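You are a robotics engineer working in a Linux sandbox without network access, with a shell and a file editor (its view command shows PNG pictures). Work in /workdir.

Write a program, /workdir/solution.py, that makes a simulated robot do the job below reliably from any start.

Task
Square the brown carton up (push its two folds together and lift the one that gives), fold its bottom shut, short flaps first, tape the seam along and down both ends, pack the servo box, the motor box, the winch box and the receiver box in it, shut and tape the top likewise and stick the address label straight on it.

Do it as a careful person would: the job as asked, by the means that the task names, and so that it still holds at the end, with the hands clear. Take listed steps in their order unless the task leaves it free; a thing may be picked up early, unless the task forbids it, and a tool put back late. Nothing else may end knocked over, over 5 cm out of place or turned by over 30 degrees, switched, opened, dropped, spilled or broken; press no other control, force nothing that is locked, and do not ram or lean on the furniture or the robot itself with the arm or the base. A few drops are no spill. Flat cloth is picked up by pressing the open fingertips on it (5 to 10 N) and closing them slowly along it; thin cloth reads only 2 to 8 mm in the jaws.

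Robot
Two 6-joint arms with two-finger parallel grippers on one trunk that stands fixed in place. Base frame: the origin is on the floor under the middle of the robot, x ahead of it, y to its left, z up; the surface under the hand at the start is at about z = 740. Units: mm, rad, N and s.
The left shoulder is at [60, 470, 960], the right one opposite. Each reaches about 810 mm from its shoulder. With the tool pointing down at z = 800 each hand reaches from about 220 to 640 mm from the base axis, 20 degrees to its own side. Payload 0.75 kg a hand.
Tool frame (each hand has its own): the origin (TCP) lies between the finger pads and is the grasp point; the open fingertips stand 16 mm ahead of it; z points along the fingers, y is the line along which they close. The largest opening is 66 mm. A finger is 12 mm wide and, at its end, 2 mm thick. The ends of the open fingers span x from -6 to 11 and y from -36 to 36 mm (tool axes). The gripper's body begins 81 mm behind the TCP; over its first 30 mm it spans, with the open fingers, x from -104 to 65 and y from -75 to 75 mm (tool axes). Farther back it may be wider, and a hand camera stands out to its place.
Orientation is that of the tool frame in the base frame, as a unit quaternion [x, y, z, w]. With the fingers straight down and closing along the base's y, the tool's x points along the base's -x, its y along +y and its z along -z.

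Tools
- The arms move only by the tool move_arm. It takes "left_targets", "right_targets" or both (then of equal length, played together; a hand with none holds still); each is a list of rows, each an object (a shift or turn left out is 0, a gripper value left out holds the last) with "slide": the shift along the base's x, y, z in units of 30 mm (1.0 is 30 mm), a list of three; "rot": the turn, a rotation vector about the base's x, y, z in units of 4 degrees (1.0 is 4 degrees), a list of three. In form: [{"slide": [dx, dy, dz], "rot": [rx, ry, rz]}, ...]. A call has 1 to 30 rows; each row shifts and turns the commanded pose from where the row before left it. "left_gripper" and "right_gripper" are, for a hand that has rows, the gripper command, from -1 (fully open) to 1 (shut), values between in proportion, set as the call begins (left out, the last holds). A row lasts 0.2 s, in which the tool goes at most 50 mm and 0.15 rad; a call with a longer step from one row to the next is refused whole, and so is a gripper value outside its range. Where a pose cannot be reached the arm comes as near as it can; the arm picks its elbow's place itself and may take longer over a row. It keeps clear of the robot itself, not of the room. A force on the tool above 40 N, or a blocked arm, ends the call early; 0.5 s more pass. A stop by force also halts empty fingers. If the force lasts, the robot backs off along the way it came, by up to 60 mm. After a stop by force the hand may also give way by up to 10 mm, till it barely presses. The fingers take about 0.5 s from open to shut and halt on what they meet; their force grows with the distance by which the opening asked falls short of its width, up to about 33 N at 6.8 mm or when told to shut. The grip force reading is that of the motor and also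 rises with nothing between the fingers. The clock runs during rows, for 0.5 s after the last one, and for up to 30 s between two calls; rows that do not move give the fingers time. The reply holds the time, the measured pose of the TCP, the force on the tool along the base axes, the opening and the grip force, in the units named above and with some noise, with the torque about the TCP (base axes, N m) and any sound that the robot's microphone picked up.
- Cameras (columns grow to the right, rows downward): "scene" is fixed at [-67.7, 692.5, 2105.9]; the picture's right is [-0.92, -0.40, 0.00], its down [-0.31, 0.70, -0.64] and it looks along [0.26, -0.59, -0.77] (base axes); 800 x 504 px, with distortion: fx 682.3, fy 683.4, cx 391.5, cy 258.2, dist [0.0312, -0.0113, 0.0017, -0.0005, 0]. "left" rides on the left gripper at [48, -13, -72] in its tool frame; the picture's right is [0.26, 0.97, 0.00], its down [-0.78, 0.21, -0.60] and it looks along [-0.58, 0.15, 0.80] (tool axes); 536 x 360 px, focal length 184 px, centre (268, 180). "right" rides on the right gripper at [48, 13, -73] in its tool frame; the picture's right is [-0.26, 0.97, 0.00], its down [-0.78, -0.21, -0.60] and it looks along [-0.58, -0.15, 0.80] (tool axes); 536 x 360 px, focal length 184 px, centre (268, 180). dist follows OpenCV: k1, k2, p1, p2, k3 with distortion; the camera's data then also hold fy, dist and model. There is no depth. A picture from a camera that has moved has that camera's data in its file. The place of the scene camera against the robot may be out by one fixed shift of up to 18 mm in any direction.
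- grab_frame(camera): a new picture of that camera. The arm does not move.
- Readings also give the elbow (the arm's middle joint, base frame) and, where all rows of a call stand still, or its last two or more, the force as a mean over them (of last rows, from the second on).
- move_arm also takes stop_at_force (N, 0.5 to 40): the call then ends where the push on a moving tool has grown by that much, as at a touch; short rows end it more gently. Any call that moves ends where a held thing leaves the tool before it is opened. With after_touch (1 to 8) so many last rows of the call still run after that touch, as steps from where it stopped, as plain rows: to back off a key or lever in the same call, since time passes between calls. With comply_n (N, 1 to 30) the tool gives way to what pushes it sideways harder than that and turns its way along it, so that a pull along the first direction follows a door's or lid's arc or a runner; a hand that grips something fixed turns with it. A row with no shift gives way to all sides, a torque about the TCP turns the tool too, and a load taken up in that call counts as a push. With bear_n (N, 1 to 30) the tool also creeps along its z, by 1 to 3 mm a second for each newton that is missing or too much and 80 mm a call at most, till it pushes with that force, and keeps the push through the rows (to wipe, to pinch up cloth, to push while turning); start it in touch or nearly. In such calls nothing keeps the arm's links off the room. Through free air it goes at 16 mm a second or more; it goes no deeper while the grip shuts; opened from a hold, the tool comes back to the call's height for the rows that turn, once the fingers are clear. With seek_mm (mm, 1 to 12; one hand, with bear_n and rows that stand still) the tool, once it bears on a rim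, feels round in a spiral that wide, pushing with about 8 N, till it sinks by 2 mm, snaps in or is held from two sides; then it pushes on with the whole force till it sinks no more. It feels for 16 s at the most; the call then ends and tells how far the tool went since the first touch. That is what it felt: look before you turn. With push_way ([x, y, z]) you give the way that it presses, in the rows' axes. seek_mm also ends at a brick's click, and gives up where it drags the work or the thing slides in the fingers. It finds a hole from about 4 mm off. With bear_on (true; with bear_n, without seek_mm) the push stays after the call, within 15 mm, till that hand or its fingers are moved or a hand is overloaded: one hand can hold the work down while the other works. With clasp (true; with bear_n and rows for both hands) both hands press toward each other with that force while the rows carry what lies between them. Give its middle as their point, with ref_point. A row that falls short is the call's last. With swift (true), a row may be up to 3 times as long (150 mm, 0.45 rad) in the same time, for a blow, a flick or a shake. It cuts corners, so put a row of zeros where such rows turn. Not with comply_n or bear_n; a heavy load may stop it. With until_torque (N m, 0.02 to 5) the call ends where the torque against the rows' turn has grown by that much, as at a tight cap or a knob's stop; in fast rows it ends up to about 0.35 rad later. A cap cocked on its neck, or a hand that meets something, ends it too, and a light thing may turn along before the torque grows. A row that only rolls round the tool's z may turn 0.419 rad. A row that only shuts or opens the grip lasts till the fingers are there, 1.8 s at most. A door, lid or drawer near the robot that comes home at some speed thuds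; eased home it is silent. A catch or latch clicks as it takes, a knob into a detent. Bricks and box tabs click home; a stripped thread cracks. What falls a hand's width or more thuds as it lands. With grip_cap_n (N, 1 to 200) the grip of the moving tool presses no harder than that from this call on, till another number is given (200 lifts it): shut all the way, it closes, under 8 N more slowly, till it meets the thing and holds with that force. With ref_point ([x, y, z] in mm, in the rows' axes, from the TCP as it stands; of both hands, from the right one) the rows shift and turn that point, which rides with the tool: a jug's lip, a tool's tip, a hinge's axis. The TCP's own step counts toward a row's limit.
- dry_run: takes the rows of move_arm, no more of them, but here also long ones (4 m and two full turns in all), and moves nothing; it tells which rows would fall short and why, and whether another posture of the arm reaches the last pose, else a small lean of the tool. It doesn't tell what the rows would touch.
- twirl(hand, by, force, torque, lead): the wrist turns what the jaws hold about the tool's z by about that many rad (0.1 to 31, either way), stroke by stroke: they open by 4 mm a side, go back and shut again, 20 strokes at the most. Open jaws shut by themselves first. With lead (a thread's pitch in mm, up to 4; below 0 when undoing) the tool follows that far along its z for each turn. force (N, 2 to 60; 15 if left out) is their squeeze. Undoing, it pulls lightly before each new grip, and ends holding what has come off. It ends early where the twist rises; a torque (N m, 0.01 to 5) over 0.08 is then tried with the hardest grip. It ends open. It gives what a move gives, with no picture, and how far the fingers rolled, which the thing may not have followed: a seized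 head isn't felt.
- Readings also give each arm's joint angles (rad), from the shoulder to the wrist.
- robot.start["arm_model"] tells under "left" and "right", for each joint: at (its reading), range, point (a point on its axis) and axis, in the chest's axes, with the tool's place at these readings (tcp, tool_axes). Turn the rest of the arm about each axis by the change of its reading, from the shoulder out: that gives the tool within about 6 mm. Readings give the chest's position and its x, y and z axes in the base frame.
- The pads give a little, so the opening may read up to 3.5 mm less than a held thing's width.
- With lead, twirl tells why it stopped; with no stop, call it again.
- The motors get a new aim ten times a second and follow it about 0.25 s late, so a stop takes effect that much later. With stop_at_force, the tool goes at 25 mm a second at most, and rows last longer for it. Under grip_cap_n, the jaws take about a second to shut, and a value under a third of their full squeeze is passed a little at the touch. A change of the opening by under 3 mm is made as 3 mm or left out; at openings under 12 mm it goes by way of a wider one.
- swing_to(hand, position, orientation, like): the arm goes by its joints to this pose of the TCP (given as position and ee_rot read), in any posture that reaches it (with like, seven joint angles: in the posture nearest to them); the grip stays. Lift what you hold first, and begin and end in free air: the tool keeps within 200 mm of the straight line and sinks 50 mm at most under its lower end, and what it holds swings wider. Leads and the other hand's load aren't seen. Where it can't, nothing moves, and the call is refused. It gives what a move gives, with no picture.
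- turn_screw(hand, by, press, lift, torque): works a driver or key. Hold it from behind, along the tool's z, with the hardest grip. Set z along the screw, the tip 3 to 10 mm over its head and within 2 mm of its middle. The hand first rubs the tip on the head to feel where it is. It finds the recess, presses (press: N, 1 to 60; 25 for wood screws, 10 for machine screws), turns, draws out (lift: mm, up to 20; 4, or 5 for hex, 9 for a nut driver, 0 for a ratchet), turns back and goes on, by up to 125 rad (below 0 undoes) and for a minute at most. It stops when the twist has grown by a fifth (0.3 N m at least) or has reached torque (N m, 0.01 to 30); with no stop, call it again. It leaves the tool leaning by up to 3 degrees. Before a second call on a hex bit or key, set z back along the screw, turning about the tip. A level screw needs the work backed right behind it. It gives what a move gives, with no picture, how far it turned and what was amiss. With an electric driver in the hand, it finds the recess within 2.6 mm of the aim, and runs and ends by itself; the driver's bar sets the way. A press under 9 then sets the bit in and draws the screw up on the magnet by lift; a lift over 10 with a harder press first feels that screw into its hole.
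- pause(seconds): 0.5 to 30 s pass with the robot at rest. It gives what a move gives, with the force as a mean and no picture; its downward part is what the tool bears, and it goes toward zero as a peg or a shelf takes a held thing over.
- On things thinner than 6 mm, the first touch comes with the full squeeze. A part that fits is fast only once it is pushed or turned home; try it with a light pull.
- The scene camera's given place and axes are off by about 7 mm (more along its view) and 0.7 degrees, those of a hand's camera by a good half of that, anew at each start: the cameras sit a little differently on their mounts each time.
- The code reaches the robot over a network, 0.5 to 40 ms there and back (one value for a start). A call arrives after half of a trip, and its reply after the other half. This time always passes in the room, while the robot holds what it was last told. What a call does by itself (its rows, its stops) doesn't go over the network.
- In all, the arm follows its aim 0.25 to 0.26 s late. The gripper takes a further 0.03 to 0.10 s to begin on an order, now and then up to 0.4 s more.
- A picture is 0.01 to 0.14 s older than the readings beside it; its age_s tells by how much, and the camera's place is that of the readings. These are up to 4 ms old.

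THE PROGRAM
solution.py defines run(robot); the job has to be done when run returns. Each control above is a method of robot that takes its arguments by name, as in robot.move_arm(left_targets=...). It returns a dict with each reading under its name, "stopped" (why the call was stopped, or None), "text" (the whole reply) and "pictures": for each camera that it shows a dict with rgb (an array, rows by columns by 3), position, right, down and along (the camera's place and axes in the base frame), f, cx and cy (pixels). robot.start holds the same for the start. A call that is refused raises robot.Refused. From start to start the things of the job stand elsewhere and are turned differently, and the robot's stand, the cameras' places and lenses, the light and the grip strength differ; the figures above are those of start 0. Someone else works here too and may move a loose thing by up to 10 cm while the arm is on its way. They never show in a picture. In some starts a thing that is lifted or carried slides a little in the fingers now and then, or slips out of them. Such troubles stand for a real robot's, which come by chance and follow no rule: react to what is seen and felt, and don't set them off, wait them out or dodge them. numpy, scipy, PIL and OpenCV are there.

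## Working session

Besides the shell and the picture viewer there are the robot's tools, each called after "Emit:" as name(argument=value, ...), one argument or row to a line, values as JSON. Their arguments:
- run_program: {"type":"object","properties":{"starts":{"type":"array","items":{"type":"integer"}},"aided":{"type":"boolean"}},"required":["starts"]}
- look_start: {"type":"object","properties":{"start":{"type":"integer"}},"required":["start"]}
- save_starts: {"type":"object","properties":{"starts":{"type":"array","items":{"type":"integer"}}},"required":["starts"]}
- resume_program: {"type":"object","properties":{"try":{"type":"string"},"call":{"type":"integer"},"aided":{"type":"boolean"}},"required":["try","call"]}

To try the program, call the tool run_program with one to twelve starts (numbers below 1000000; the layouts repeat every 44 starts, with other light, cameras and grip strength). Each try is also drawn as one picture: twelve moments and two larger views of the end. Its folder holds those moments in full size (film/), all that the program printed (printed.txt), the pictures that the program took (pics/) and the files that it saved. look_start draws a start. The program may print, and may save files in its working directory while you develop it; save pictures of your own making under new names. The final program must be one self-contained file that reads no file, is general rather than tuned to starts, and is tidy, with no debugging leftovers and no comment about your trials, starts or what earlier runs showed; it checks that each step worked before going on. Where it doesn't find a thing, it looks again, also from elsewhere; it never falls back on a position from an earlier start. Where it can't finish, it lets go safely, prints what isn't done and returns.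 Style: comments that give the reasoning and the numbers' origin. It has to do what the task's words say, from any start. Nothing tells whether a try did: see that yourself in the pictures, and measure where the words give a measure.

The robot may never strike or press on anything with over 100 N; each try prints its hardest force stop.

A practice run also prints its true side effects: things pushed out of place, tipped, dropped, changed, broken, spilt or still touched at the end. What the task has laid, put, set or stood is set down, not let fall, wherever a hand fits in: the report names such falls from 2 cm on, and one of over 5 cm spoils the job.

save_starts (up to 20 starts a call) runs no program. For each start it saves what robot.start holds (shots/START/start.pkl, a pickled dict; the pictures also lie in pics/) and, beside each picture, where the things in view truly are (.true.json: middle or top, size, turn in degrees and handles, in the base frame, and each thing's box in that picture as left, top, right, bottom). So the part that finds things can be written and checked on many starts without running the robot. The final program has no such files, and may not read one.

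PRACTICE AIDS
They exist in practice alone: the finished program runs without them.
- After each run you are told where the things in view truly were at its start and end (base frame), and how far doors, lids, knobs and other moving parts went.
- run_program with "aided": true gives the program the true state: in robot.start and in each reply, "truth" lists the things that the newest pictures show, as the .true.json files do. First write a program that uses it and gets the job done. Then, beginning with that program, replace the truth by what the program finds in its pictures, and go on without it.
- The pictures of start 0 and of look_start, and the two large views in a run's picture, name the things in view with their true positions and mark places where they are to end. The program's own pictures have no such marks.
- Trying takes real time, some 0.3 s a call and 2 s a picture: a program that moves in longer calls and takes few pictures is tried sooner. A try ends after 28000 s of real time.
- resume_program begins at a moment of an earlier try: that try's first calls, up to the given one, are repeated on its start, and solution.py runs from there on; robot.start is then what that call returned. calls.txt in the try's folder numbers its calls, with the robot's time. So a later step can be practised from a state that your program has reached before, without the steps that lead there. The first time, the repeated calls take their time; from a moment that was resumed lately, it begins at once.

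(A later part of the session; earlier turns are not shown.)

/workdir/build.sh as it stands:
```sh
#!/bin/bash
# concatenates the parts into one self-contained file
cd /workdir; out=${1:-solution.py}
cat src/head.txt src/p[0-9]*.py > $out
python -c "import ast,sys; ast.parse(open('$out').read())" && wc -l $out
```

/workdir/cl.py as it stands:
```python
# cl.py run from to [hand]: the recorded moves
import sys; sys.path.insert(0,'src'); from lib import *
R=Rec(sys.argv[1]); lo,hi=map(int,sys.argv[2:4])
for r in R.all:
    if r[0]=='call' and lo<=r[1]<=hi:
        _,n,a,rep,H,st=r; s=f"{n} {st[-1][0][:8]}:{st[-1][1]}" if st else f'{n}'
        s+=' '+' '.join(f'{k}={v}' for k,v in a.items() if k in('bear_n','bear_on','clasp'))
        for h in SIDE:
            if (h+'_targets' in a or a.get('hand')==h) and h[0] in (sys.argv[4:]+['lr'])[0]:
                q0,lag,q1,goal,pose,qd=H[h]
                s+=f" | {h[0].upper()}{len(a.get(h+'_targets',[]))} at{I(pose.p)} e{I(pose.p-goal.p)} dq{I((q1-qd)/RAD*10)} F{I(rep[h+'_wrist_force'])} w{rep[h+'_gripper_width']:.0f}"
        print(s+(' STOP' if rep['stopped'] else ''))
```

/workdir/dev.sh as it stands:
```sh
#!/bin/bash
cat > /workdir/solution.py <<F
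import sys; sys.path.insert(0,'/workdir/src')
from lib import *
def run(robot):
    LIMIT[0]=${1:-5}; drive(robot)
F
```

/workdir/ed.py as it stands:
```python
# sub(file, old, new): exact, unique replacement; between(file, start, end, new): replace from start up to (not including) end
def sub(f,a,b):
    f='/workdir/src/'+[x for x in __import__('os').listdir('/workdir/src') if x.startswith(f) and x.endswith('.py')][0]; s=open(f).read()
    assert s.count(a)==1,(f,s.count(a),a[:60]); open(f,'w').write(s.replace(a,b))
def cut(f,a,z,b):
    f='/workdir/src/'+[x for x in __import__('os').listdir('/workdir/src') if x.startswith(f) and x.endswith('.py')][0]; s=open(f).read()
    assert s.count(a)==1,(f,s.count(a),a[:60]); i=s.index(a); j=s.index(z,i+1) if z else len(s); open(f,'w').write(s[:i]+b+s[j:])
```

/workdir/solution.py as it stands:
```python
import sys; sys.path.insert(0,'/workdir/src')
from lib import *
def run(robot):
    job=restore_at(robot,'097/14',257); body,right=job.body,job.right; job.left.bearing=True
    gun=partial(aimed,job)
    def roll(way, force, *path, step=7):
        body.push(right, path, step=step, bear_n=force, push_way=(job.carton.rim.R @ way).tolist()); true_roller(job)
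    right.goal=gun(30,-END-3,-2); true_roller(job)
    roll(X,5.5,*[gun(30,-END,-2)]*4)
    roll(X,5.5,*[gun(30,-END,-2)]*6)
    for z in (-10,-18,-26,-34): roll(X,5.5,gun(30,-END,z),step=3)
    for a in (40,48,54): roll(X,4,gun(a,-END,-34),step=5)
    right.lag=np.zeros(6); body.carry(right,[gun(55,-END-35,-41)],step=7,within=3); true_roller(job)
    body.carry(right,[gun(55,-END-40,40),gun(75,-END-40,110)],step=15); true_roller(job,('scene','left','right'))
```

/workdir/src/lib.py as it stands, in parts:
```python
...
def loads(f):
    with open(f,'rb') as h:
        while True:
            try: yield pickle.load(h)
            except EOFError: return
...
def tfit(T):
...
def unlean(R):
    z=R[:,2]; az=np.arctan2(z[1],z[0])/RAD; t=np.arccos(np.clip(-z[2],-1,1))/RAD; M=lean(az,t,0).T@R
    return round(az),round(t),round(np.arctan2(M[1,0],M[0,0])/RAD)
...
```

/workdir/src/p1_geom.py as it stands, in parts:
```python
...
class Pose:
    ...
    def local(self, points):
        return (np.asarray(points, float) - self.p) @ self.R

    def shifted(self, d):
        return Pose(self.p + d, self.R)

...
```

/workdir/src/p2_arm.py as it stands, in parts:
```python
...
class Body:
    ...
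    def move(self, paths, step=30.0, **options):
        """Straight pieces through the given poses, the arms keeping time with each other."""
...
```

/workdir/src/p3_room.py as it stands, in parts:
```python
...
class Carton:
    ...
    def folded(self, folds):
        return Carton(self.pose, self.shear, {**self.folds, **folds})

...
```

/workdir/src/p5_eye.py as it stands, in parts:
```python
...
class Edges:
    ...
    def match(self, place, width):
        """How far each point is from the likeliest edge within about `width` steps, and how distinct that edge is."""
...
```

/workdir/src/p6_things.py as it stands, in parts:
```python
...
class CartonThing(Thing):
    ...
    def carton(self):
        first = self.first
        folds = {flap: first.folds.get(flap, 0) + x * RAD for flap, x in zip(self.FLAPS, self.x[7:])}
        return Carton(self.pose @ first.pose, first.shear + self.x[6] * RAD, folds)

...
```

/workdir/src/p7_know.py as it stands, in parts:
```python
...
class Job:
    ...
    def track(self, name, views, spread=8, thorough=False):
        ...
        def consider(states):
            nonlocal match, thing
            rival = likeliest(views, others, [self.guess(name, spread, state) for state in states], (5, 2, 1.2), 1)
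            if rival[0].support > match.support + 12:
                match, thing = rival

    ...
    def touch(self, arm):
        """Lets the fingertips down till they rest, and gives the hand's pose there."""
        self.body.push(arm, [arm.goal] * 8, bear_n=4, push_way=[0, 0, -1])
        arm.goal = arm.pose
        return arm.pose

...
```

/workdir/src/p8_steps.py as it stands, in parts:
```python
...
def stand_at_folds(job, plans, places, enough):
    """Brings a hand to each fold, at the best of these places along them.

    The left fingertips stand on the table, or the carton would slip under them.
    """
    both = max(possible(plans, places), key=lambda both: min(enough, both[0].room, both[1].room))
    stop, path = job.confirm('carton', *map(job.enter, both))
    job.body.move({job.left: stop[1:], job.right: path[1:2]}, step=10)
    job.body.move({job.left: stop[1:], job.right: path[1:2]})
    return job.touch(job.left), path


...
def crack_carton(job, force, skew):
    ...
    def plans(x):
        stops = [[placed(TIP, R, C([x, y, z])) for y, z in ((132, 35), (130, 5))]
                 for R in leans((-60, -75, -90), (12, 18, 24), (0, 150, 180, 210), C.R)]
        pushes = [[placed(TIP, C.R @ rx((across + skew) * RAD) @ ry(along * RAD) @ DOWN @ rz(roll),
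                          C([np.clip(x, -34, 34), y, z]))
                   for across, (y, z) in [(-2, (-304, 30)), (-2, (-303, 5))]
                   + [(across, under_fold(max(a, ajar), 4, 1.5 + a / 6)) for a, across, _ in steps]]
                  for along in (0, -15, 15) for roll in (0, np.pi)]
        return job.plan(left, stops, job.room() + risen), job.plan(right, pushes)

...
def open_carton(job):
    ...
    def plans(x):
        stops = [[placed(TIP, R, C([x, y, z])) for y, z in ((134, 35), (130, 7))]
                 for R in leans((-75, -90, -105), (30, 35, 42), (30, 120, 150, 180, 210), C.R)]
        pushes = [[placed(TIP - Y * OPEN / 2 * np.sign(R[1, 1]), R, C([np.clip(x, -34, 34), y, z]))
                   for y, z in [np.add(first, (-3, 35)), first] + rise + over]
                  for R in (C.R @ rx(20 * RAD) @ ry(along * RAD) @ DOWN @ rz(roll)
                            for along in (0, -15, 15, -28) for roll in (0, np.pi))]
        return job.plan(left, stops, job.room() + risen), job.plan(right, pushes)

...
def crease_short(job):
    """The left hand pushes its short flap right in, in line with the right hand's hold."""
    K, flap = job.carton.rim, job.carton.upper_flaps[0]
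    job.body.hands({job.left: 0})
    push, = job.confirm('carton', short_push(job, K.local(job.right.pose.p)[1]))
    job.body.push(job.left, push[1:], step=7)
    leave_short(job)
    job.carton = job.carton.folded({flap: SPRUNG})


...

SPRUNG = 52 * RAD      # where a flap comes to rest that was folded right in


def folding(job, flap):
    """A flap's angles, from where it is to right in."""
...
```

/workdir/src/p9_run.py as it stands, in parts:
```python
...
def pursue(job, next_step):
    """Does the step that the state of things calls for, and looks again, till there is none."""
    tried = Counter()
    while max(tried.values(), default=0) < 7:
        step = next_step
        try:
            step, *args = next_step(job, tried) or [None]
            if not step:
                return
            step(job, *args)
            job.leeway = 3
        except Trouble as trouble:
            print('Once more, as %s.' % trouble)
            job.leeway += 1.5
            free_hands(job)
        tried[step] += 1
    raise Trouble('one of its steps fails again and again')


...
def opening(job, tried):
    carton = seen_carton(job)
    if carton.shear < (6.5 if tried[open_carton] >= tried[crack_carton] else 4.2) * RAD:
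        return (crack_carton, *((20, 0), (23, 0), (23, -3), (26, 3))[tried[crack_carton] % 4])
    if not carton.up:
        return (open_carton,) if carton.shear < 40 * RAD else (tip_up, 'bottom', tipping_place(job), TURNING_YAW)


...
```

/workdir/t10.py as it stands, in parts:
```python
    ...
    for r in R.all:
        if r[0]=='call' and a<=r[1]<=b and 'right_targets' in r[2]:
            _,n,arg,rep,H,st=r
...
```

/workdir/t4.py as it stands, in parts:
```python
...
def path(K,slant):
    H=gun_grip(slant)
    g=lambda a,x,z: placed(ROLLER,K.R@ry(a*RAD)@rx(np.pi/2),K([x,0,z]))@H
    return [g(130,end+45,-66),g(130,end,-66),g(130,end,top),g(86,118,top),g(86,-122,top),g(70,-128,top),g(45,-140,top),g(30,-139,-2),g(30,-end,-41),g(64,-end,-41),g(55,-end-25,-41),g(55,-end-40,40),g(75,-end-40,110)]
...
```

```bash
cd /workdir && python - <<'E'
from ed import *
sub('p7','if rival[0].support > match.support + 12:','if rival[0].support > match.support + 20:')
sub('p8','''    job.carton = job.carton.folded({flap: SPRUNG})''','''    job.carton = job.carton.folded({flap: 35 * RAD})''')
sub('p8','''SPRUNG = 52 * RAD      # where a flap comes to rest that was folded right in


''','')
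E
grep -n SPRUNG src/p*.py; python lg.py 097/0 0 97 -a | cut -c1-200; python cl.py 097/0 30 95 | grep -E "crack|stand_" | cut -c1-250
```

```text
##### 097_start0
== 0 stage 0
gauge [2,1,0] bo maxerr 3
== 38 stage 1
 40 sr 258/100%/1.7 l[344,-354,746] y-5 W3 | err[0,-1,1] y0 W1
40 crack_carton 20 0
 50 slr 263/99%/1.2 l[344,-354,746] y-5 W3 | err[0,0,1] y0 W1
>>55 stopped in row 17 (left hand): the force on the tool passed its limit at 40 N (the readings are L[4,-9,0] R[1,-1,3]
 61 slr 286/98%/1.2 l[343,-355,746] y-6 W2 | err[-1,0,1] y0 W0
 61 hunt receiver slr 55/96%/2.5 [398,-30,761] y-2 | err[-4,0,0] y-1 0s
61 crack_carton 23 0
 68 slr 272/95%/1.2 l[343,-356,746] y-6 W3 | err[-1,0,1] y0 W1
>>73 stopped in row 9 (right hand): the force on the tool passed its limit at 40 N (the readings are L[5,-10,1] R[0,0,0]
>>74 stopped in row 30 (right hand): the force on the tool passed its limit at 40 N (the readings ar L[4,-7,3] R[-1,-1,3]
 79 slr 329/99%/1.1 l[357,-346,746] y-9 W2 | err[-1,0,1] y0 W0
79 crack_carton 23 -3
 85 slr 346/100%/1.1 l[358,-345,746] y-9 W3 | err[-1,1,1] y0 W1
 96 slr 391/100%/1.3 l[347,-349,757] y-7 W10 | err[-1,0,1] y1 W1
96 open_carton
41 crack_ca:70  | L3 at[300,602,1054] e[0,0,0] dq[-1,-1,0,0,0,0] F[1,0,-1] w0 | R3 at[331,-524,1054] e[0,0,2] dq[2,1,-4,-3,5,4] F[-4,1,-3] w0
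42 stand_at:54  | L30 at[446,-29,865] e[2,0,4] dq[-3,-2,-3,5,1,-6] F[-10,14,1] w0
43 stand_at:54  | L6 at[323,-134,792] e[-2,-3,2] dq[3,-3,4,-2,-9,5] F[-7,18,3] w0
44 stand_at:54  | L1 at[324,-132,790] e[-2,-1,0] dq[2,2,-3,-2,1,1] F[-8,20,3] w0
45 stand_at:54  | L1 at[326,-131,790] e[1,0,-1] dq[-1,2,-2,0,1,-2] F[5,-14,-1] w0
46 stand_at:54  | R10 at[300,-570,785] e[2,-1,0] dq[0,2,-4,0,2,-1] F[3,0,5] w0
47 stand_at:54  | R1 at[297,-570,784] e[-2,0,-1] dq[-1,1,1,0,1,3] F[10,-3,-7] w0
51 stand_at:55  | L3 at[326,-134,759] e[0,-1,-2] dq[1,2,0,-2,-6,0] F[-8,18,4] w0 | R3 at[294,-567,759] e[-3,1,-1] dq[0,1,5,-2,-3,0] F[1,-1,5] w0
52 stand_at:56  | L1 at[329,-134,763] e[3,-2,2] dq[-3,3,-10,6,4,-7] F[2,-7,-2] w0 | R1 at[295,-567,758] e[-3,1,-2] dq[0,3,5,-2,-6,3] F[1,1,-1] w0
53 stand_at:57 bear_n=4 | L8 at[330,-137,760] e[4,-5,-1] dq[-2,3,0,5,-23,-5] F[-4,9,4] w0
54 crack_ca:87 bear_n=4 | R8 at[300,-569,758] e[3,-1,-3] dq[-1,3,1,-1,-15,3] F[-5,2,3] w0
55 crack_ca:90  | L21 at[337,-140,760] e[19,3,0] dq[-14,4,-4,-9,-15,-4] F[4,-9,0] w0 | R21 at[299,-562,773] e[1,-23,-27] dq[-18,44,1,-48,-69,24] F[1,-1,3] w0 STOP
56 crack_ca:92  | R30 at[307,-480,886] e[2,0,-1] dq[3,3,-3,-3,-2,5] F[-1,-1,-8] w0
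57 crack_ca:93  | R21 at[297,-569,825] e[0,0,-1] dq[0,-1,3,0,-4,1] F[-1,0,-9] w0
58 crack_ca:94  | L8 at[322,-96,861] e[1,-6,16] dq[2,-8,-12,-1,5,3] F[8,-15,-5] w0
62 stand_at:54  | L4 at[327,-132,801] e[-2,-1,10] dq[3,-16,14,-2,-5,3] F[-8,20,1] w0
63 stand_at:54  | L1 at[328,-133,792] e[-2,-2,1] dq[1,3,-8,5,5,-1] F[-9,20,2] w0
64 stand_at:54  | L1 at[331,-131,789] e[1,0,-1] dq[-1,4,-7,1,5,-1] F[10,-23,-5] w0
65 stand_at:54  | R3 at[291,-570,785] e[-1,-1,0] dq[-1,0,2,-4,-2,6] F[1,-2,5] w0
69 stand_at:55  | L3 at[328,-137,763] e[-3,-3,2] dq[2,4,-11,4,8,-1] F[-7,18,4] w0 | R3 at[291,-568,760] e[-1,1,-1] dq[2,0,3,-3,-2,5] F[-5,1,6] w0
70 stand_at:56  | L1 at[333,-136,759] e[2,-2,-2] dq[-1,5,-4,0,-8,-2] F[9,-21,-5] w0 | R1 at[292,-568,760] e[0,1,0] dq[1,0,2,1,-2,-1] F[-8,3,4] w0
71 stand_at:57 bear_n=4 | L8 at[333,-139,760] e[3,-5,-1] dq[0,4,-1,-1,-19,0] F[-2,5,2] w0
72 crack_ca:87 bear_n=4 | R8 at[290,-569,755] e[-2,0,-6] dq[-1,13,-1,-4,-5,4] F[-9,4,14] w0
73 crack_ca:90  | L21 at[337,-144,760] e[20,1,-1] dq[-14,9,-12,-9,-14,0] F[5,-10,1] w0 | R21 at[291,-568,755] e[-1,-29,-41] dq[22,68,11,-152,-113,167] F[0,0,0] w0 STOP
74 crack_ca:92  | R30 at[304,-532,881] e[4,-40,6] dq[-50,-10,-12,-51,-8,4] F[-1,-1,3] w0 STOP
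75 crack_ca:93  | R19 at[294,-571,825] e[2,-1,-1] dq[-4,2,-2,5,-4,-9] F[0,0,-9] w0
76 crack_ca:94  | L8 at[342,-91,865] e[-1,-8,19] dq[3,-9,-16,5,8,-4] F[7,-16,-5] w0
80 stand_at:54  | L22 at[355,-119,799] e[1,-1,10] dq[0,-6,-7,-3,11,4] F[-9,20,1] w0
81 stand_at:54  | L1 at[355,-119,790] e[0,0,1] dq[-1,1,-3,2,3,2] F[-4,8,2] w0
82 stand_at:54  | R3 at[296,-557,784] e[-1,0,-1] dq[0,0,3,-1,-2,2] F[3,-1,6] w0
86 stand_at:55  | L4 at[354,-120,762] e[0,-1,3] dq[1,-2,-1,-2,2,1] F[-9,17,5] w0 | R4 at[297,-554,760] e[-1,1,0] dq[1,0,1,0,0,5] F[-7,2,6] w0
87 stand_at:56  | L1 at[355,-119,759] e[1,0,0] dq[0,-2,4,-2,-4,0] F[1,-4,3] w0 | R1 at[297,-555,759] e[-1,0,-1] dq[0,1,1,0,-1,-2] F[-4,2,2] w0
88 stand_at:57 bear_n=4 | L8 at[355,-119,754] e[1,0,-5] dq[-1,6,-2,3,-5,-3] F[-8,16,9] w0
89 crack_ca:87 bear_n=4 | R8 at[300,-555,757] e[3,0,-3] dq[1,6,-2,-2,-10,4] F[-8,1,5] w0
90 crack_ca:90  | L21 at[354,-118,755] e[16,9,1] dq[-15,-4,6,-5,0,1] F[6,5,14] w0 | R21 at[301,-540,792] e[0,-15,-7] dq[-16,12,-1,-25,-22,4] F[-6,-19,-5] w0
91 crack_ca:92  | R24 at[312,-483,883] e[1,-15,-2] dq[-15,-1,3,-26,-12,1] F[-7,-17,13] w0
92 crack_ca:93  | R20 at[297,-556,816] e[-1,0,-9] dq[-2,15,4,0,-18,0] F[-1,2,-9] w0
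93 crack_ca:94  | L8 at[341,-69,828] e[12,11,-14] dq[-14,12,1,-1,3,0] F[7,-16,-6] w0
```

```bash
cd /workdir && for d in runs/09[1-7]_*; do [ -f $d/log.txt ] && echo $(basename $d) $(grep -E "crack_carton|open_carton|tip_up bottom" $d/log.txt | grep -v '!!' | awk '{printf "%s %s %s; ", $3,$4,$5}' | sed 's/_carton//g') stops $(sed '/stage [12]/,$d' $d/log.txt | grep -c stopped) $(grep -m1 -oE "track carton [a-z]+ [0-9/%.]+ l\[[-0-9,]+\] y-?[0-9]+" $d/log.txt | awk '{print $5,$6}'); done; python lay.py 2>/dev/null | head -24
```

```text
091_start0 crack 21 0; crack 24 0; open ; tip_up bottom [343,-295]; stops 2 l[342,-353,746] y-5
091_start1 crack 21 0; open ; tip_up bottom [331,-186]; stops 0 l[389,-234,746] y0
091_start5 crack 21 0; open ; tip_up bottom [345,-229]; stops 2 l[396,-278,746] y1
091_start9 crack 21 0; open ; tip_up bottom [397,-176]; stops 0 l[448,-227,744] y0
093_start0 crack 21 0; open ; tip_up bottom [352,-295]; stops 4 l[342,-354,746] y-5
093_start17 crack 21 0; stops 0 l[480,-296,746] y11
093_start5 crack 21 0; crack 24 0; open ; tip_up bottom [352,-222]; stops 1 l[395,-278,746] y1
093_start9 crack 21 0; open ; tip_up bottom [397,-179]; stops 3 l[448,-228,745] y0
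094_start5 stops 0
095_start0 crack 20 0; crack 23 0; crack 23 -3; open ; tip_up bottom [352,-295]; stops 6 l[343,-354,746] y-5
095_start17 crack 20 0; open ; open ; open ; open ; open ; open ; open ; stops 0 l[480,-297,746] y11
095_start2 crack 20 0; open ; tip_up bottom [392,-177]; stops 0 l[430,-257,746] y2
095_start9 crack 20 0; open ; tip_up bottom [398,-180]; stops 0 l[451,-231,746] y0
096_start0 crack 20 0; open ; tip_up bottom [352,-294]; stops 0 l[343,-354,746] y-5
096_start11 crack 20 0; crack 23 0; crack 23 -3; crack 26 3; crack 20 0; crack 23 0; open ; tip_up bottom [437,-140]; stops 5 l[464,-204,745] y5
096_start17 crack 20 0; open ; tip_up bottom [441,-229]; stops 0 l[481,-298,746] y11
096_start9 crack 20 0; crack 23 0; open ; tip_up bottom [397,-180]; stops 1 l[449,-230,745] y0
097_start0 crack 20 0; crack 23 0; crack 23 -3; open ; tip_up bottom [352,-294]; stops 0 l[344,-354,746] y-5
097_start11 crack 20 0; open ; tip_up bottom [425,-140]; stops 0 l[465,-203,746] y4
097_start14 crack 20 0; open ; tip_up bottom [379,-140]; stops 0 l[434,-172,745] y9
097_start3 crack 20 0; open ; tip_up bottom [352,-140]; stops 0 l[353,-159,748] y-7
```

```bash
cd /workdir && cat > t15.py <<'E'
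# crack attempts
import sys; sys.path.insert(0,'src'); from lib import *
for run in sys.argv[1:]:
    R=Rec(run); cks=[r for r in R.all if r[0]=='ck']
    for a,b in zip(cks,cks[1:]+[(0,9999)]):
        if a[2]!='crack_carton': continue
        tr=[r for r in R.seen if a[1]<r[1]<=b[1] and r[2]=='carton']
        if len(tr)<2: continue
        FRESH.clear(); FRESH.update(tr[0][6]); TR.update(tr[0][6]); c0=tfit(FRESH); FRESH.clear(); FRESH.update(tr[-1][6]); TR.update(tr[-1][6]); c1=tfit(FRESH); C=pickle.loads(tr[0][5]).carton.pose
        s=f'{run} {a[1]} {I(C.p[:2])} W{c0.shear/RAD:.1f}>{c1.shear/RAD:.1f}'
        cs_=[r for r in R.all if r[0]=='call' and a[1]<r[1]<=b[1] and r[5] and r[5][-1][0]=='crack_carton' and 'right_targets' in r[2] and len(r[2]['right_targets'])>3]
        for k,r in enumerate(cs_[:3]):
            H=r[4]; L,Rr=(C.local(H[h][4](TIP)) for h in('left','right'))
            if k==0: s+=f" L{unlean(C.R.T@H['left'][4].R)}{I(L)} R{unlean(C.R.T@H['right'][4].R)}{I(Rr)}".replace(', ',',')
            else: s+=f" | {I(L)} {I(Rr)} F{I(C.R.T@r[3]['left_wrist_force'])[1:-1]}/{I(C.R.T@r[3]['right_wrist_force'])[1:-1]}"+(' STOP'+r[3]['stopped'][7:17] if r[3]['stopped'] else '')
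        print(s)
E
python t15.py 095/0 095/2 095/9 095/17 096/0 096/9 096/11 096/17 097/0 097/3 097/11 097/14
```

```text
095/0 41 [350,-269] W2.0>4.7 L(-60,25,0)[-29,127,3] R(-171,14,-170)[-30,-303,2] | [-24,124,2] [-31,-276,72] F-3,14,15/-2,-19,0 | [-22,126,2] [-29,-272,85] F6,-9,2/-2,-1,4 STOP in row 5 
095/0 75 [347,-274] W4.7>4.5 L(-74,25,-179)[-34,125,3] R(-170,14,-170)[-28,-304,3] | [-29,124,4] [-27,-304,1] F6,-10,0/-4,1,1 STOP in row 9  | [-37,124,6] [-29,-304,72] F4,-5,-4/-1,1,-8
095/0 103 [346,-275] W4.5>6.6 L(-73,25,-178)[-29,127,3] R(-158,14,-158)[-27,-304,2] | [-25,123,3] [-23,-305,1] F7,-13,4/-2,-3,0 STOP in row 4  | [-28,121,21] [-29,-303,73] F3,-5,-5/-1,2,-7
095/2 41 [428,-172] W2.0>5.5 L(-74,25,-149)[-29,126,0] R(-7,17,-7)[-23,-302,4] | [-19,124,1] [-25,-278,72] F-10,24,20/-3,-20,2 | [-19,124,1] [-24,-257,104] F-8,19,19/-5,-19,6
095/9 45 [450,-146] W2.0>7.2 L(-74,19,-150)[-33,129,0] R(-172,14,-172)[-29,-302,1] | [-33,130,-1] [-30,-278,59] F2,6,9/-1,-14,-2 | [-32,130,0] [-28,-256,98] F-4,8,7/-4,-15,2
095/17 41 [463,-213] W2.0>6.0 L(-75,24,150)[-35,130,1] R(-8,17,-9)[-25,-305,0] | [-42,129,1] [-31,-282,51] F-1,6,9/3,-16,-4 | [-40,129,1] [-29,-260,94] F-2,6,8/1,-15,2
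096/0 41 [350,-270] W2.0>11.1 L(-60,25,0)[-32,129,2] R(-171,14,-170)[-29,-303,2] | [-35,129,1] [-31,-285,38] F-1,9,11/0,-19,-5 | [-35,129,2] [-29,-228,128] F-1,12,9/-4,-17,11
096/9 43 [449,-145] W2.0>2.0 L(-73,20,-148)[-31,124,3] R(-37,3,-38)[-23,-301,4] | [-25,122,2] [-26,-294,35] F-4,19,19/-2,-25,-5 | [-23,124,3] [-19,-278,113] F1,-1,0/5,2,3 STOP in row 20
096/9 60 [455,-149] W2.0>10.5 L(-60,26,-150)[-32,127,-1] R(-78,2,-79)[-34,-303,-3] | [-28,123,-1] [-31,-294,30] F-5,20,18/-2,-26,-3 | [-27,123,-1] [-26,-230,130] F-4,17,15/-8,-20,15
096/11 41 [458,-119] W2.0>2.0 L(-60,20,0)[-30,124,5] R(-69,2,-69)[-31,-302,-2] | [-25,120,3] [-31,-294,26] F-1,13,17/1,-21,-7 | [-23,122,3] [-22,-276,114] F-2,3,2/-1,-1,2 STOP in row 22
096/11 60 [465,-121] W2.0>2.0 L(-59,19,1)[-31,128,1] R(-48,3,-48)[-28,-304,2] | [-29,126,1] [-24,-302,1] F2,-4,-1/2,0,-1 STOP in row 3  | [-29,126,2] [-30,-222,130] F3,-2,0/-1,-1,-8
096/11 83 [465,-121] W2.0>2.0 L(-60,20,0)[-31,126,1] R(-70,5,-70)[-28,-302,2] | [-30,123,1] [-25,-299,-1] F-2,3,1/-3,1,-2 STOP in row 3  | [-30,124,1] [-29,-222,130] F-1,1,0/0,0,-8
096/11 102 [466,-122] W2.0>2.0 L(-60,20,0)[-31,125,3] R(30,2,31)[-28,-303,3] | [-29,122,1] [-23,-298,1] F-3,5,1/-2,0,0 STOP in row 3  | [-29,121,2] [-30,-222,131] F-2,2,1/-1,-1,-8
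096/11 121 [467,-125] W2.0>2.0 L(-60,20,0)[-30,123,6] R(-66,2,-67)[-30,-303,-2] | [-26,119,2] [-34,-295,24] F-7,23,18/2,-21,-5 | [-23,121,3] [-26,-279,110] F3,-3,3/1,0,1 STOP in row 22
096/11 140 [472,-129] W2.0>9.8 L(-60,19,0)[-32,128,1] R(-59,2,-59)[-30,-301,-2] | [-31,124,0] [-32,-289,24] F-4,17,11/1,-18,-5 | [-31,124,1] [-27,-231,126] F-3,14,11/-8,-17,9
096/17 41 [465,-215] W2.0>11.4 L(-74,24,150)[-36,132,0] R(-9,17,-10)[-24,-305,2] | [-45,130,1] [-31,-288,30] F5,-8,6/0,-14,-5 | [-44,130,1] [-26,-229,127] F2,-3,5/-2,-11,5
097/0 40 [351,-269] W2.0>2.0 L(-61,26,-1)[-29,125,4] R(-172,14,-171)[-32,-304,3] | [-21,123,5] [-34,-295,18] F4,-9,0/1,-1,3 STOP in row 17 | [-22,123,4] [-32,-212,131] F2,-3,0/-1,-1,-8
097/0 61 [351,-270] W2.0>2.0 L(-60,26,0)[-30,124,5] R(-173,16,-172)[-36,-304,0] | [-24,119,5] [-35,-303,0] F6,-9,1/1,0,0 STOP in row 9  | [-10,132,5] [-25,-264,126] F5,-7,3/-1,-1,3 STOP in row 30
097/0 79 [370,-262] W2.0>9.8 L(-60,24,-150)[-33,131,1] R(-161,15,-160)[-31,-302,2] | [-34,132,1] [-32,-284,37] F5,6,14/-3,-20,-5 | [-34,132,0] [-30,-226,128] F2,9,11/-4,-18,13
097/3 39 [364,-75] W2.0>13.8 L(-60,19,0)[-34,128,2] R(-175,14,-175)[-30,-302,1] | [-32,123,3] [-20,-297,2] F-2,8,11/-1,-4,-1 STOP in row 10 | [-26,132,2] [-28,-221,132] F1,7,4/-3,-12,4
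097/11 40 [458,-119] W2.0>8.3 L(-60,20,0)[-29,123,7] R(-45,3,-46)[-26,-301,5] | [-27,122,1] [-33,-289,33] F-5,14,15/-1,-17,-5 | [-27,121,1] [-28,-229,132] F-4,14,14/-6,-16,10
097/14 39 [420,-88] W2.0>9.5 L(-60,18,0)[-33,130,2] R(-5,17,-6)[-30,-302,2] | [-34,132,2] [-31,-285,30] F-3,11,9/1,-16,-4 | [-34,132,2] [-25,-225,129] F-2,11,8/-6,-14,8
```

```bash
cd /workdir && grep -h "stopped" runs/09[5-7]_*/log.txt | head -40 | cut -c1-75 | awk '{print $1,$5,$6,$8,$9,$10,$11}' | tr '\n' ';'; python cl.py 096/11 60 80 | grep -E "crack|stand_" | cut -c1-250; python - <<'E'
import sys; sys.path.insert(0,'/workdir/src'); from lib import *
R=Rec('096/11')
for r in R.all:
    if r[0]=='call' and r[1] in(72,73,74) and len(r[2].get('right_targets',[]))>10:
        print(r[1]); 
        for a,b in list(zip(r[2].get('left_targets',r[2]['right_targets']),r[2]['right_targets']))[:6]: print(np.array(a['slide'])*30,np.array(a['rot'])*4,np.array(b['slide'])*30,np.array(b['rot'])*4)
        print(r[3]['text'][:400])
E
```

```text
>>67 5 (left the force on the;>>95 9 (right the force on the;>>119 4 (left the force on the;>>146 7 (right the force on the;!!146 hand was line [126]  ;Once right hand stopped.   ;>>55 22 (right the arm was blocked;>>76 3 (left the force on the;>>95 3 (left the force on the;>>114 3 (left the force on the;>>135 22 (right the arm was blocked;>>383 6 (right the held thing left;>>502 10 (right the force on the;!!502 hand was or lost its hold');Once right hand stopped or lost its;>>506 5 (right the force on the;>>510 29 (right the arm was blocked;;>>522 22 (right the arm was blocked;;>>1012 2 (right the force on the;>>1028 2 (right the force on the;>>1041 6 (right the force on the;>>1053 1 (right the force on the;>>1069 2 (right the force on the;>>1082 2 (right the force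 on the;>>278 1 (right the arm was blocked;;>>300 17 (right the arm was blocked;;!!300 hand was or lost its hold');Once right hand stopped or lost its;>>642 1 (right the force on the;!!642 hand was or lost its hold');Once right hand stopped or lost its;>>55 20 (right the force on the;>>55 17 (left the force on the;>>73 9 (right the force on the;>>74 30 (right the force on the;>>729 1 (right the held thing left;!!729 hand was or lost its hold');Once right hand stopped or lost its;>>53 10 (right the force on the;>>354 1 (left the force on the;61 stand_at:54  | L3 at[426,13,793] e[7,2,2] dq[-6,1,-6,-2,1,-5] F[-9,12,2] w0
62 stand_at:54  | L1 at[418,11,788] e[-1,0,-2] dq[1,2,0,-3,1,4] F[7,-10,-1] w0
63 stand_at:54  | L1 at[417,10,789] e[-2,0,-2] dq[1,1,1,3,0,0] F[7,-9,-7] w0
64 stand_at:54  | L1 at[420,9,795] e[1,-1,4] dq[0,-4,1,0,-3,4] F[5,-8,-5] w0
65 stand_at:54  | L1 at[419,9,795] e[0,-1,4] dq[0,-4,1,3,-2,1] F[-6,6,2] w0
66 stand_at:54  | L1 at[419,10,792] e[0,0,1] dq[0,-2,1,0,-2,0] F[-2,4,3] w0
67 stand_at:54  | R3 at[458,-427,789] e[1,-1,3] dq[-1,-6,2,-1,-1,0] F[3,1,5] w0
68 stand_at:54  | R1 at[458,-427,787] e[1,-1,1] dq[-1,-2,2,-1,-4,0] F[-6,-1,3] w0
72 stand_at:55  | L4 at[416,9,759] e[-3,1,-2] dq[1,-1,5,4,-1,-2] F[-6,8,4] w0 | R4 at[455,-424,760] e[-1,1,-1] dq[1,1,0,1,3,-1] F[-6,-1,5] w0
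73 stand_at:56  | L1 at[417,7,760] e[-1,-1,-1] dq[1,2,-1,4,0,2] F[-10,12,4] w0 | R1 at[457,-424,760] e[0,1,-1] dq[0,1,0,2,-1,-4] F[6,2,-2] w0
74 stand_at:57 bear_n=4 | L8 at[422,7,757] e[3,-2,-4] dq[0,5,2,-5,-18,1] F[-3,4,13] w0
75 crack_ca:87 bear_n=4 | R8 at[462,-426,758] e[5,-1,-3] dq[-1,3,4,-4,-25,4] F[2,0,5] w0
76 crack_ca:90  | L24 at[423,5,757] e[13,7,0] dq[-13,1,0,-7,-8,1] F[2,-4,-1] w0 | R24 at[466,-423,757] e[13,-32,-45] dq[7,57,8,-160,-100,126] F[2,0,-1] w0 STOP
77 crack_ca:92  | R30 at[455,-347,886] e[4,0,7] dq[0,-4,-11,-3,8,4] F[-1,-1,-8] w0
78 crack_ca:92  | R3 at[453,-336,894] e[4,1,7] dq[1,-2,-12,-4,9,7] F[-1,0,-9] w0
79 crack_ca:93  | R21 at[460,-426,833] e[4,0,7] dq[-1,-7,-6,2,5,0] F[-2,0,-6] w0
80 crack_ca:94  | L7 at[408,40,860] e[3,-3,14] dq[0,-11,-6,-1,3,0] F[9,-11,-5] w0
```

```bash
cd /workdir && python - <<'E'
from ed import *
sub('p8','''    The left fingertips stand on the table, or the carton would slip under them.
    """''','''    The left fingertips stand on the table, or the carton would slip under them. They are set down
    a little off the fold, so as not to land on it; their last pose is the one against it.
    """''')
sub('p8','''    job.body.move({job.left: stop[1:], job.right: path[1:2]}, step=10)
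    job.body.move({job.left: stop[1:], job.right: path[1:2]})
    return job.touch(job.left), path''','''    job.body.move({job.left: stop[1:2], job.right: path[1:2]}, step=10)
    job.body.move({job.left: stop[1:2], job.right: path[1:2]})
    return stop[-1].shifted(Z * (job.touch(job.left).p[2] - stop[-1].p[2])), path''')
sub('p8',"for y, z in ((132, 35), (130, 5))]","for y, z in ((137, 35), (136, 4), (127, 4))]")
sub('p8',"for y, z in ((134, 35), (130, 7))]","for y, z in ((134, 35), (130, 7))]")
sub('p7','''        arm.goal = arm.pose
        return arm.pose''','''        arm.goal, arm.lag = arm.pose, np.zeros(6)      # the next move then begins without a jerk
        return arm.pose''')
sub('p9','''    if carton.shear < (6.5 if tried[open_carton] >= tried[crack_carton] else 4.2) * RAD:
        return (crack_carton, *((20, 0), (23, 0), (23, -3), (26, 3))[tried[crack_carton] % 4])''','''    if carton.shear < (6.5 if tried[open_carton] >= tried[crack_carton] else 4.2) * RAD:
        return (crack_carton, *((21, 0), (23, -3), (20, 2), (25, 0))[tried[crack_carton] % 4])''')
sub('p9','while max(tried.values(), default=0) < 7:','while max(tried.values(), default=0) < 9:')
E
grep -n "touch(" src/p*.py; bash mk.sh 0,10 0 14 2>&1 | tail -5; cat mk.sh; grep -n "tape_holds\|check_tape\|tape_shows\|taped" mock.py
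```

```text
src/p7_know.py:242:    def touch(self, arm):
src/p8_steps.py:58:    return stop[-1].shifted(Z * (job.touch(job.left).p[2] - stop[-1].p[2])), path
src/p8_steps.py:88:    lift = Z * (job.touch(right).p[2] - path[1].p[2] + 5)
src/p8_steps.py:126:    job.touch(right)
src/p8_steps.py:794:    job.touch(arm)
   fold_first_long: left room 3 (-41, 100, 180) slack 76 q5 1.2
0 DONE 355 calls 849 s; cpu 11
   run_tape: MOCK: arms 9 apart at 116
   run_tape: MOCK: arms 9 apart at 338
14 DONE 398 calls 920 s; cpu 17
# mk.sh first,last starts... : the mock on two cores, only what is odd
st=$1; shift; f(){ ST=$st python mock.py "$@" 2>&1 | awk '/^[0-9]+ t[0-9]+ /{step=$3; next} /^ *[0-9]+ (track|hunt)|^Once|^The label|room 0 .*q5 -|room [5-9] .*slack ([2-9][0-9]|1[0-9][0-9]|[2-9][0-9][0-9])|arms 1[01] apart/{next} {gsub(/  +/," "); sub(/!![0-9]+ [a-z_]+:/,"!!"); l=(/DONE|FAILED/ ? $0 : "   " step ":" $0); if(l!=p) print l; p=l}'; }
h=$(($#/2)); f "${@:1:h}" > /tmp/a & f "${@:h+1}" > /tmp/b; wait; cat /tmp/a /tmp/b | cut -c1-130
51:    import lib as _l; _l.tape_shows=lambda j,v:np.ones(1,bool)*(j.body.robot.n%2>-1)
```

```bash
cd /workdir && ./dev.sh 7
```

```text
(no output)
```

Emit:
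run_program(
  starts=[0,14,17,9],
  aided=true,
)

```text
start 0: the program ran to its end; ended at 345 s after 204 calls; force stops 7, the hardest at 41 N; side effects: post board was pushed out of place; picture: runs/100_start0/film.png
truly, at the start (base frame, mm): brown carton middle [350.0, -270.0, 742.0], turned -95.0 degrees; servo box middle [294.0, 46.0, 765.0], turned -92.0 degrees; brown carton inside top [306.0, -266.0, 828.0], turned -95.0 degrees; motor box middle [291.0, -54.0, 769.0], turned -92.0 degrees; winch box middle [388.0, 42.0, 767.0], turned -92.0 degrees; receiver box middle [385.0, -58.0, 761.0], turned -92.0 degrees; address label middle [529.0, -4.0, 815.0], turned -90.0 degrees; brown carton back top flap middle [429.0, -447.0, 752.0], turned to 0.0 degrees (shut 90.0, open 0.0); brown carton back wall middle [335.0, -439.0, 752.0], turned to 178.0 degrees (shut 90.0, open 0.0); brown carton front top flap middle [444.0, -278.0, 742.0], turned to 0.0 degrees (shut 90.0, open 0.0); brown carton left top flap middle [443.0, -243.0, 749.0], turned to 0.0 degrees (shut 90.0, open 0.0); brown carton left wall middle [353.0, -235.0, 749.0], turned to 2.0 degrees (shut 90.0, open 0.0); goods board middle [339.0, -6.0, 744.0], turned -92.0 degrees; brown carton back bottom flap middle [242.0, -431.0, 752.0], turned to 0.0 degrees (shut 90.0, open 0.0); brown carton front bottom flap middle [257.0, -262.0, 742.0], turned to 0.0 degrees (shut 90.0, open 0.0); leaflet middle [723.0, -315.0, 873.0], turned -91.0 degrees
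truly, at the end (base frame, mm): brown carton middle [353.0, -108.0, 742.0], turned -95.0 degrees; servo box middle [293.0, 165.0, 765.0], turned -92.0 degrees; brown carton inside top [309.0, -104.0, 828.0], turned -95.0 degrees; motor box middle [279.0, 66.0, 769.0], turned -101.0 degrees; winch box middle [386.0, 160.0, 767.0], turned -94.0 degrees; receiver box middle [380.0, 60.0, 761.0], turned -94.0 degrees; address label middle [529.0, -4.0, 815.0], turned -90.0 degrees; red tape gun middle [422.0, -653.0, 769.0], turned 13.0 degrees; brown carton right top flap middle [425.0, -320.0, 745.0], turned to -0.1 degrees (shut 90.0, open 0.0); brown carton back wall middle [339.0, -278.0, 752.0], turned to 178.0 degrees (shut 90.0, open 0.0); brown carton back top flap middle [432.0, -286.0, 751.0], turned to 0.4 degrees (shut 90.0, open 0.0); brown carton back bottom flap middle [245.0, -269.0, 751.0], turned to 0.4 degrees (shut 90.0, open 0.0)
truly, parts that move: brown carton back top flap turns from 90 (shut) to 0 (open) degrees: 0 at the start, 0 to 0.5 on the way, 0.4 at the end; brown carton back wall turns from 90 (shut) to 0 (open) degrees: 178 at the start, 178 to 178 on the way, 178 at the end; brown carton front top flap turns from 90 (shut) to 0 (open) degrees: 0 at the start, 0 to 0.2 on the way, 0.1 at the end; brown carton left top flap turns from 90 (shut) to 0 (open) degrees: 0 at the start, 0 to 0.3 on the way, 0.2 at the end; brown carton left wall turns from 90 (shut) to 0 (open) degrees: 2 at the start, 2 to 2 on the way, 2 at the end; brown carton back bottom flap turns from 90 (shut) to 0 (open) degrees: 0 at the start, 0 to 0.5 on the way, 0.4 at the end; brown carton front bottom flap turns from 90 (shut) to 0 (open) degrees: 0 at the start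, -0.1 to 0.1 on the way, 0.1 at the end; brown carton left bottom flap turns from 90 (shut) to 0 (open) degrees: 0 at the start, -0.1 to 0.3 on the way, 0.2 at the end
FAILED Trouble('one of its steps fails again and again')

start 14: the program ran to its end; ended at 1562 s after 1085 calls; force stops 0; side effects: none; picture: runs/100_start14/film.png
truly, at the start (base frame, mm): brown carton middle [419.0, -85.0, 742.0], turned -81.0 degrees; servo box middle [326.0, 261.0, 765.0], turned -90.0 degrees; brown carton inside top [375.0, -93.0, 828.0], turned -81.0 degrees; motor box middle [327.0, 161.0, 769.0], turned -90.0 degrees; winch box middle [420.0, 261.0, 767.0], turned -90.0 degrees; receiver box middle [421.0, 161.0, 761.0], turned -90.0 degrees; address label middle [572.0, 185.0, 815.0], turned -91.0 degrees; brown carton left bottom flap middle [325.0, -65.0, 749.0], turned to 0.0 degrees (shut 90.0, open 0.0); brown carton front bottom flap middle [327.0, -101.0, 742.0], turned to 0.0 degrees (shut 90.0, open 0.0); brown carton left wall middle [414.0, -51.0, 749.0], turned to 2.0 degrees (shut 90.0, open 0.0); goods board middle [373.0, 211.0, 744.0], turned -90.0 degrees; brown carton left top flap middle [503.0, -36.0, 749.0], turned to 0.0 degrees (shut 90.0, open 0.0); brown carton back bottom flap middle [354.0, -268.0, 752.0], turned to 0.0 degrees (shut 90.0, open 0.0); brown carton front top flap middle [512.0, -70.0, 742.0], turned to 0.0 degrees (shut 90.0, open 0.0); brown carton back wall middle [447.0, -253.0, 752.0], turned to 178.0 degrees (shut 90.0, open 0.0); label feeder middle [598.0, 185.0, 777.0], turned -91.0 degrees
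truly, at the end (base frame, mm): brown carton middle [436.0, -60.0, 792.0], turned -36.0 degrees; address label middle [410.0, -95.0, 845.0], turned -125.0 degrees; red tape gun middle [492.0, -441.0, 769.0], turned 13.0 degrees; brown carton back wall middle [336.0, -202.0, 792.0], turned to 90.9 degrees (shut 90.0, open 0.0); brown carton back top flap middle [361.0, -167.0, 843.0], turned to 89.9 degrees (shut 90.0, open 0.0); brown carton right top flap middle [449.0, -177.0, 839.0], turned to 89.9 degrees (shut 90.0, open 0.0); brown carton right wall middle [484.0, -202.0, 792.0], turned to 89.1 degrees (shut 90.0, open 0.0)
truly, parts that move: brown carton left bottom flap turns from 90 (shut) to 0 (open) degrees: 0 at the start, -30.8 to 93.9 on the way, 89.7 at the end; brown carton front bottom flap turns from 90 (shut) to 0 (open) degrees: 0 at the start, -13.6 to 90.3 on the way, 90 at the end; brown carton left wall turns from 90 (shut) to 0 (open) degrees: 2 at the start, 2 to 135 on the way, 89.1 at the end; brown carton left top flap turns from 90 (shut) to 0 (open) degrees: 0 at the start, 0 to 92.4 on the way, 89.9 at the end; brown carton back bottom flap turns from 90 (shut) to 0 (open) degrees: 0 at the start, -16.1 to 90.3 on the way, 90 at the end; brown carton front top flap turns from 90 (shut) to 0 (open) degrees: 0 at the start, -16.3 to 90.3 on the way, 90.2 at the end; brown carton back wall turns from 90 (shut) to 0 (open) degrees: 178 at the start, 45 to 178 on the way, 90.9 at the end; brown carton back top flap turns from 90 (shut) to 0 (open) degrees: 0 at the start, -2.5 to 90.3 on the way, 89.9 at the end
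DONE

start 17: the program ran to its end; ended at 1469 s after 1036 calls; force stops 2, the hardest at 40 N; side effects: none; picture: runs/100_start17/film.png
truly, at the start (base frame, mm): brown carton middle [465.0, -215.0, 742.0], turned -79.0 degrees; servo box middle [389.0, 111.0, 765.0], turned -93.0 degrees; brown carton inside top [421.0, -224.0, 828.0], turned -79.0 degrees; motor box middle [384.0, 11.0, 769.0], turned -93.0 degrees; winch box middle [483.0, 106.0, 767.0], turned -93.0 degrees; receiver box middle [478.0, 7.0, 761.0], turned -93.0 degrees; address label middle [619.0, 32.0, 815.0], turned -90.0 degrees; brown carton back bottom flap middle [406.0, -400.0, 752.0], turned to 0.0 degrees (shut 90.0, open 0.0); brown carton front bottom flap middle [373.0, -233.0, 742.0], turned to 0.0 degrees (shut 90.0, open 0.0); brown carton left bottom flap middle [370.0, -198.0, 749.0], turned to 0.0 degrees (shut 90.0, open 0.0); goods board middle [434.0, 59.0, 744.0], turned -93.0 degrees; brown carton back wall middle [498.0, -382.0, 752.0], turned to 178.0 degrees (shut 90.0, open 0.0); brown carton left wall middle [458.0, -181.0, 749.0], turned to 2.0 degrees (shut 90.0, open 0.0); brown carton back top flap middle [590.0, -364.0, 752.0], turned to 0.0 degrees (shut 90.0, open 0.0); brown carton front top flap middle [557.0, -197.0, 742.0], turned to 0.0 degrees (shut 90.0, open 0.0); brown carton left top flap middle [546.0, -163.0, 749.0], turned to 0.0 degrees (shut 90.0, open 0.0)
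truly, at the end (base frame, mm): brown carton middle [378.0, -274.0, 792.0], turned 143.0 degrees; address label middle [457.0, -172.0, 845.0], turned -127.0 degrees; red tape gun middle [525.0, -614.0, 769.0], turned 39.0 degrees; brown carton front top flap middle [405.0, -239.0, 843.0], turned to 90.1 degrees (shut 90.0, open 0.0); brown carton left top flap middle [493.0, -252.0, 839.0], turned to 89.9 degrees (shut 90.0, open 0.0); brown carton left wall middle [528.0, -278.0, 792.0], turned to 89.7 degrees (shut 90.0, open 0.0); brown carton right top flap middle [368.0, -157.0, 839.0], turned to 89.9 degrees (shut 90.0, open 0.0); brown carton back top flap middle [457.0, -169.0, 843.0], turned to 90.1 degrees (shut 90.0, open 0.0)
truly, parts that move: brown carton back bottom flap turns from 90 (shut) to 0 (open) degrees: 0 at the start, -16.3 to 90.3 on the way, 90 at the end; brown carton front bottom flap turns from 90 (shut) to 0 (open) degrees: 0 at the start, -1.5 to 90.3 on the way, 90 at the end; brown carton left bottom flap turns from 90 (shut) to 0 (open) degrees: 0 at the start, -42.6 to 99.5 on the way, 89.7 at the end; brown carton back wall turns from 90 (shut) to 0 (open) degrees: 178 at the start, 45 to 178 on the way, 90.3 at the end; brown carton left wall turns from 90 (shut) to 0 (open) degrees: 2 at the start, 2 to 113.3 on the way, 89.7 at the end; brown carton back top flap turns from 90 (shut) to 0 (open) degrees: 0 at the start, -0.1 to 90.3 on the way, 90.1 at the end; brown carton front top flap turns from 90 (shut) to 0 (open) degrees: 0 at the start, -16.2 to 90.3 on the way, 90.1 at the end; brown carton left top flap turns from 90 (shut) to 0 (open) degrees: 0 at the start, 0 to 104.3 on the way, 89.9 at the end
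DONE

start 9: the program ran to its end; ended at 569 s after 314 calls; force stops 0; side effects: none; picture: runs/100_start9/film.png
truly, at the start (base frame, mm): servo box middle [343.0, 157.0, 765.0], turned -90.0 degrees; brown carton inside top [400.0, -148.0, 828.0], turned -90.0 degrees; motor box middle [343.0, 57.0, 769.0], turned -90.0 degrees; winch box middle [437.0, 157.0, 767.0], turned -90.0 degrees; receiver box middle [437.0, 57.0, 761.0], turned -90.0 degrees; address label middle [569.0, 82.0, 815.0], turned -90.0 degrees; goods board middle [390.0, 107.0, 744.0], turned -90.0 degrees; brown carton left bottom flap middle [355.0, -113.0, 749.0], turned to 0.0 degrees (shut 90.0, open 0.0); brown carton left wall middle [445.0, -113.0, 749.0], turned to 2.0 degrees (shut 90.0, open 0.0); label feeder middle [595.0, 82.0, 777.0], turned -90.0 degrees; brown carton front bottom flap middle [351.0, -148.0, 742.0], turned to 0.0 degrees (shut 90.0, open 0.0); brown carton left top flap middle [535.0, -113.0, 749.0], turned to 0.0 degrees (shut 90.0, open 0.0); brown carton front top flap middle [539.0, -148.0, 742.0], turned to 0.0 degrees (shut 90.0, open 0.0); brown carton back bottom flap middle [351.0, -318.0, 752.0], turned to 0.0 degrees (shut 90.0, open 0.0); brown carton right bottom flap middle [355.0, -353.0, 745.0], turned to -0.0 degrees (shut 90.0, open 0.0); brown carton back wall middle [445.0, -318.0, 752.0], turned to 178.0 degrees (shut 90.0, open 0.0)
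truly, at the end (base frame, mm): brown carton middle [312.0, -167.0, 876.0], turned -34.0 degrees; motor box middle [343.0, 62.0, 769.0], turned -89.0 degrees; red tape gun middle [465.0, -553.0, 769.0], turned 10.0 degrees; brown carton front bottom flap middle [312.0, -168.0, 970.0], turned to -1.0 degrees (shut 90.0, open 0.0); brown carton right bottom flap middle [470.0, -170.0, 965.0], turned to 16.9 degrees (shut 90.0, open 0.0); brown carton right wall middle [479.0, -179.0, 876.0], turned to 74.3 degrees (shut 90.0, open 0.0)
truly, parts that move: brown carton left bottom flap turns from 90 (shut) to 0 (open) degrees: 0 at the start, -36.8 to 6.2 on the way, -8.5 at the end; brown carton left wall turns from 90 (shut) to 0 (open) degrees: 2 at the start, 2 to 135 on the way, 74.3 at the end; brown carton front bottom flap turns from 90 (shut) to 0 (open) degrees: 0 at the start, -1.4 to 2.7 on the way, -1 at the end; brown carton left top flap turns from 90 (shut) to 0 (open) degrees: 0 at the start, 0 to 0.9 on the way, 0.8 at the end; brown carton front top flap turns from 90 (shut) to 0 (open) degrees: 0 at the start, -0.2 to 1.4 on the way, 0.3 at the end; brown carton back bottom flap turns from 90 (shut) to 0 (open) degrees: 0 at the start, -25.1 to 0 on the way, -10.2 at the end; brown carton right bottom flap turns from 90 (shut) to 0 (open) degrees: -0 at the start, -0.4 to 40.9 on the way, 16.9 at the end; brown carton back wall turns from 90 (shut) to 0 (open) degrees: 178 at the start, 45 to 178 on the way, 105.7 at the end
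FAILED Trouble('one of its steps fails again and again')
```

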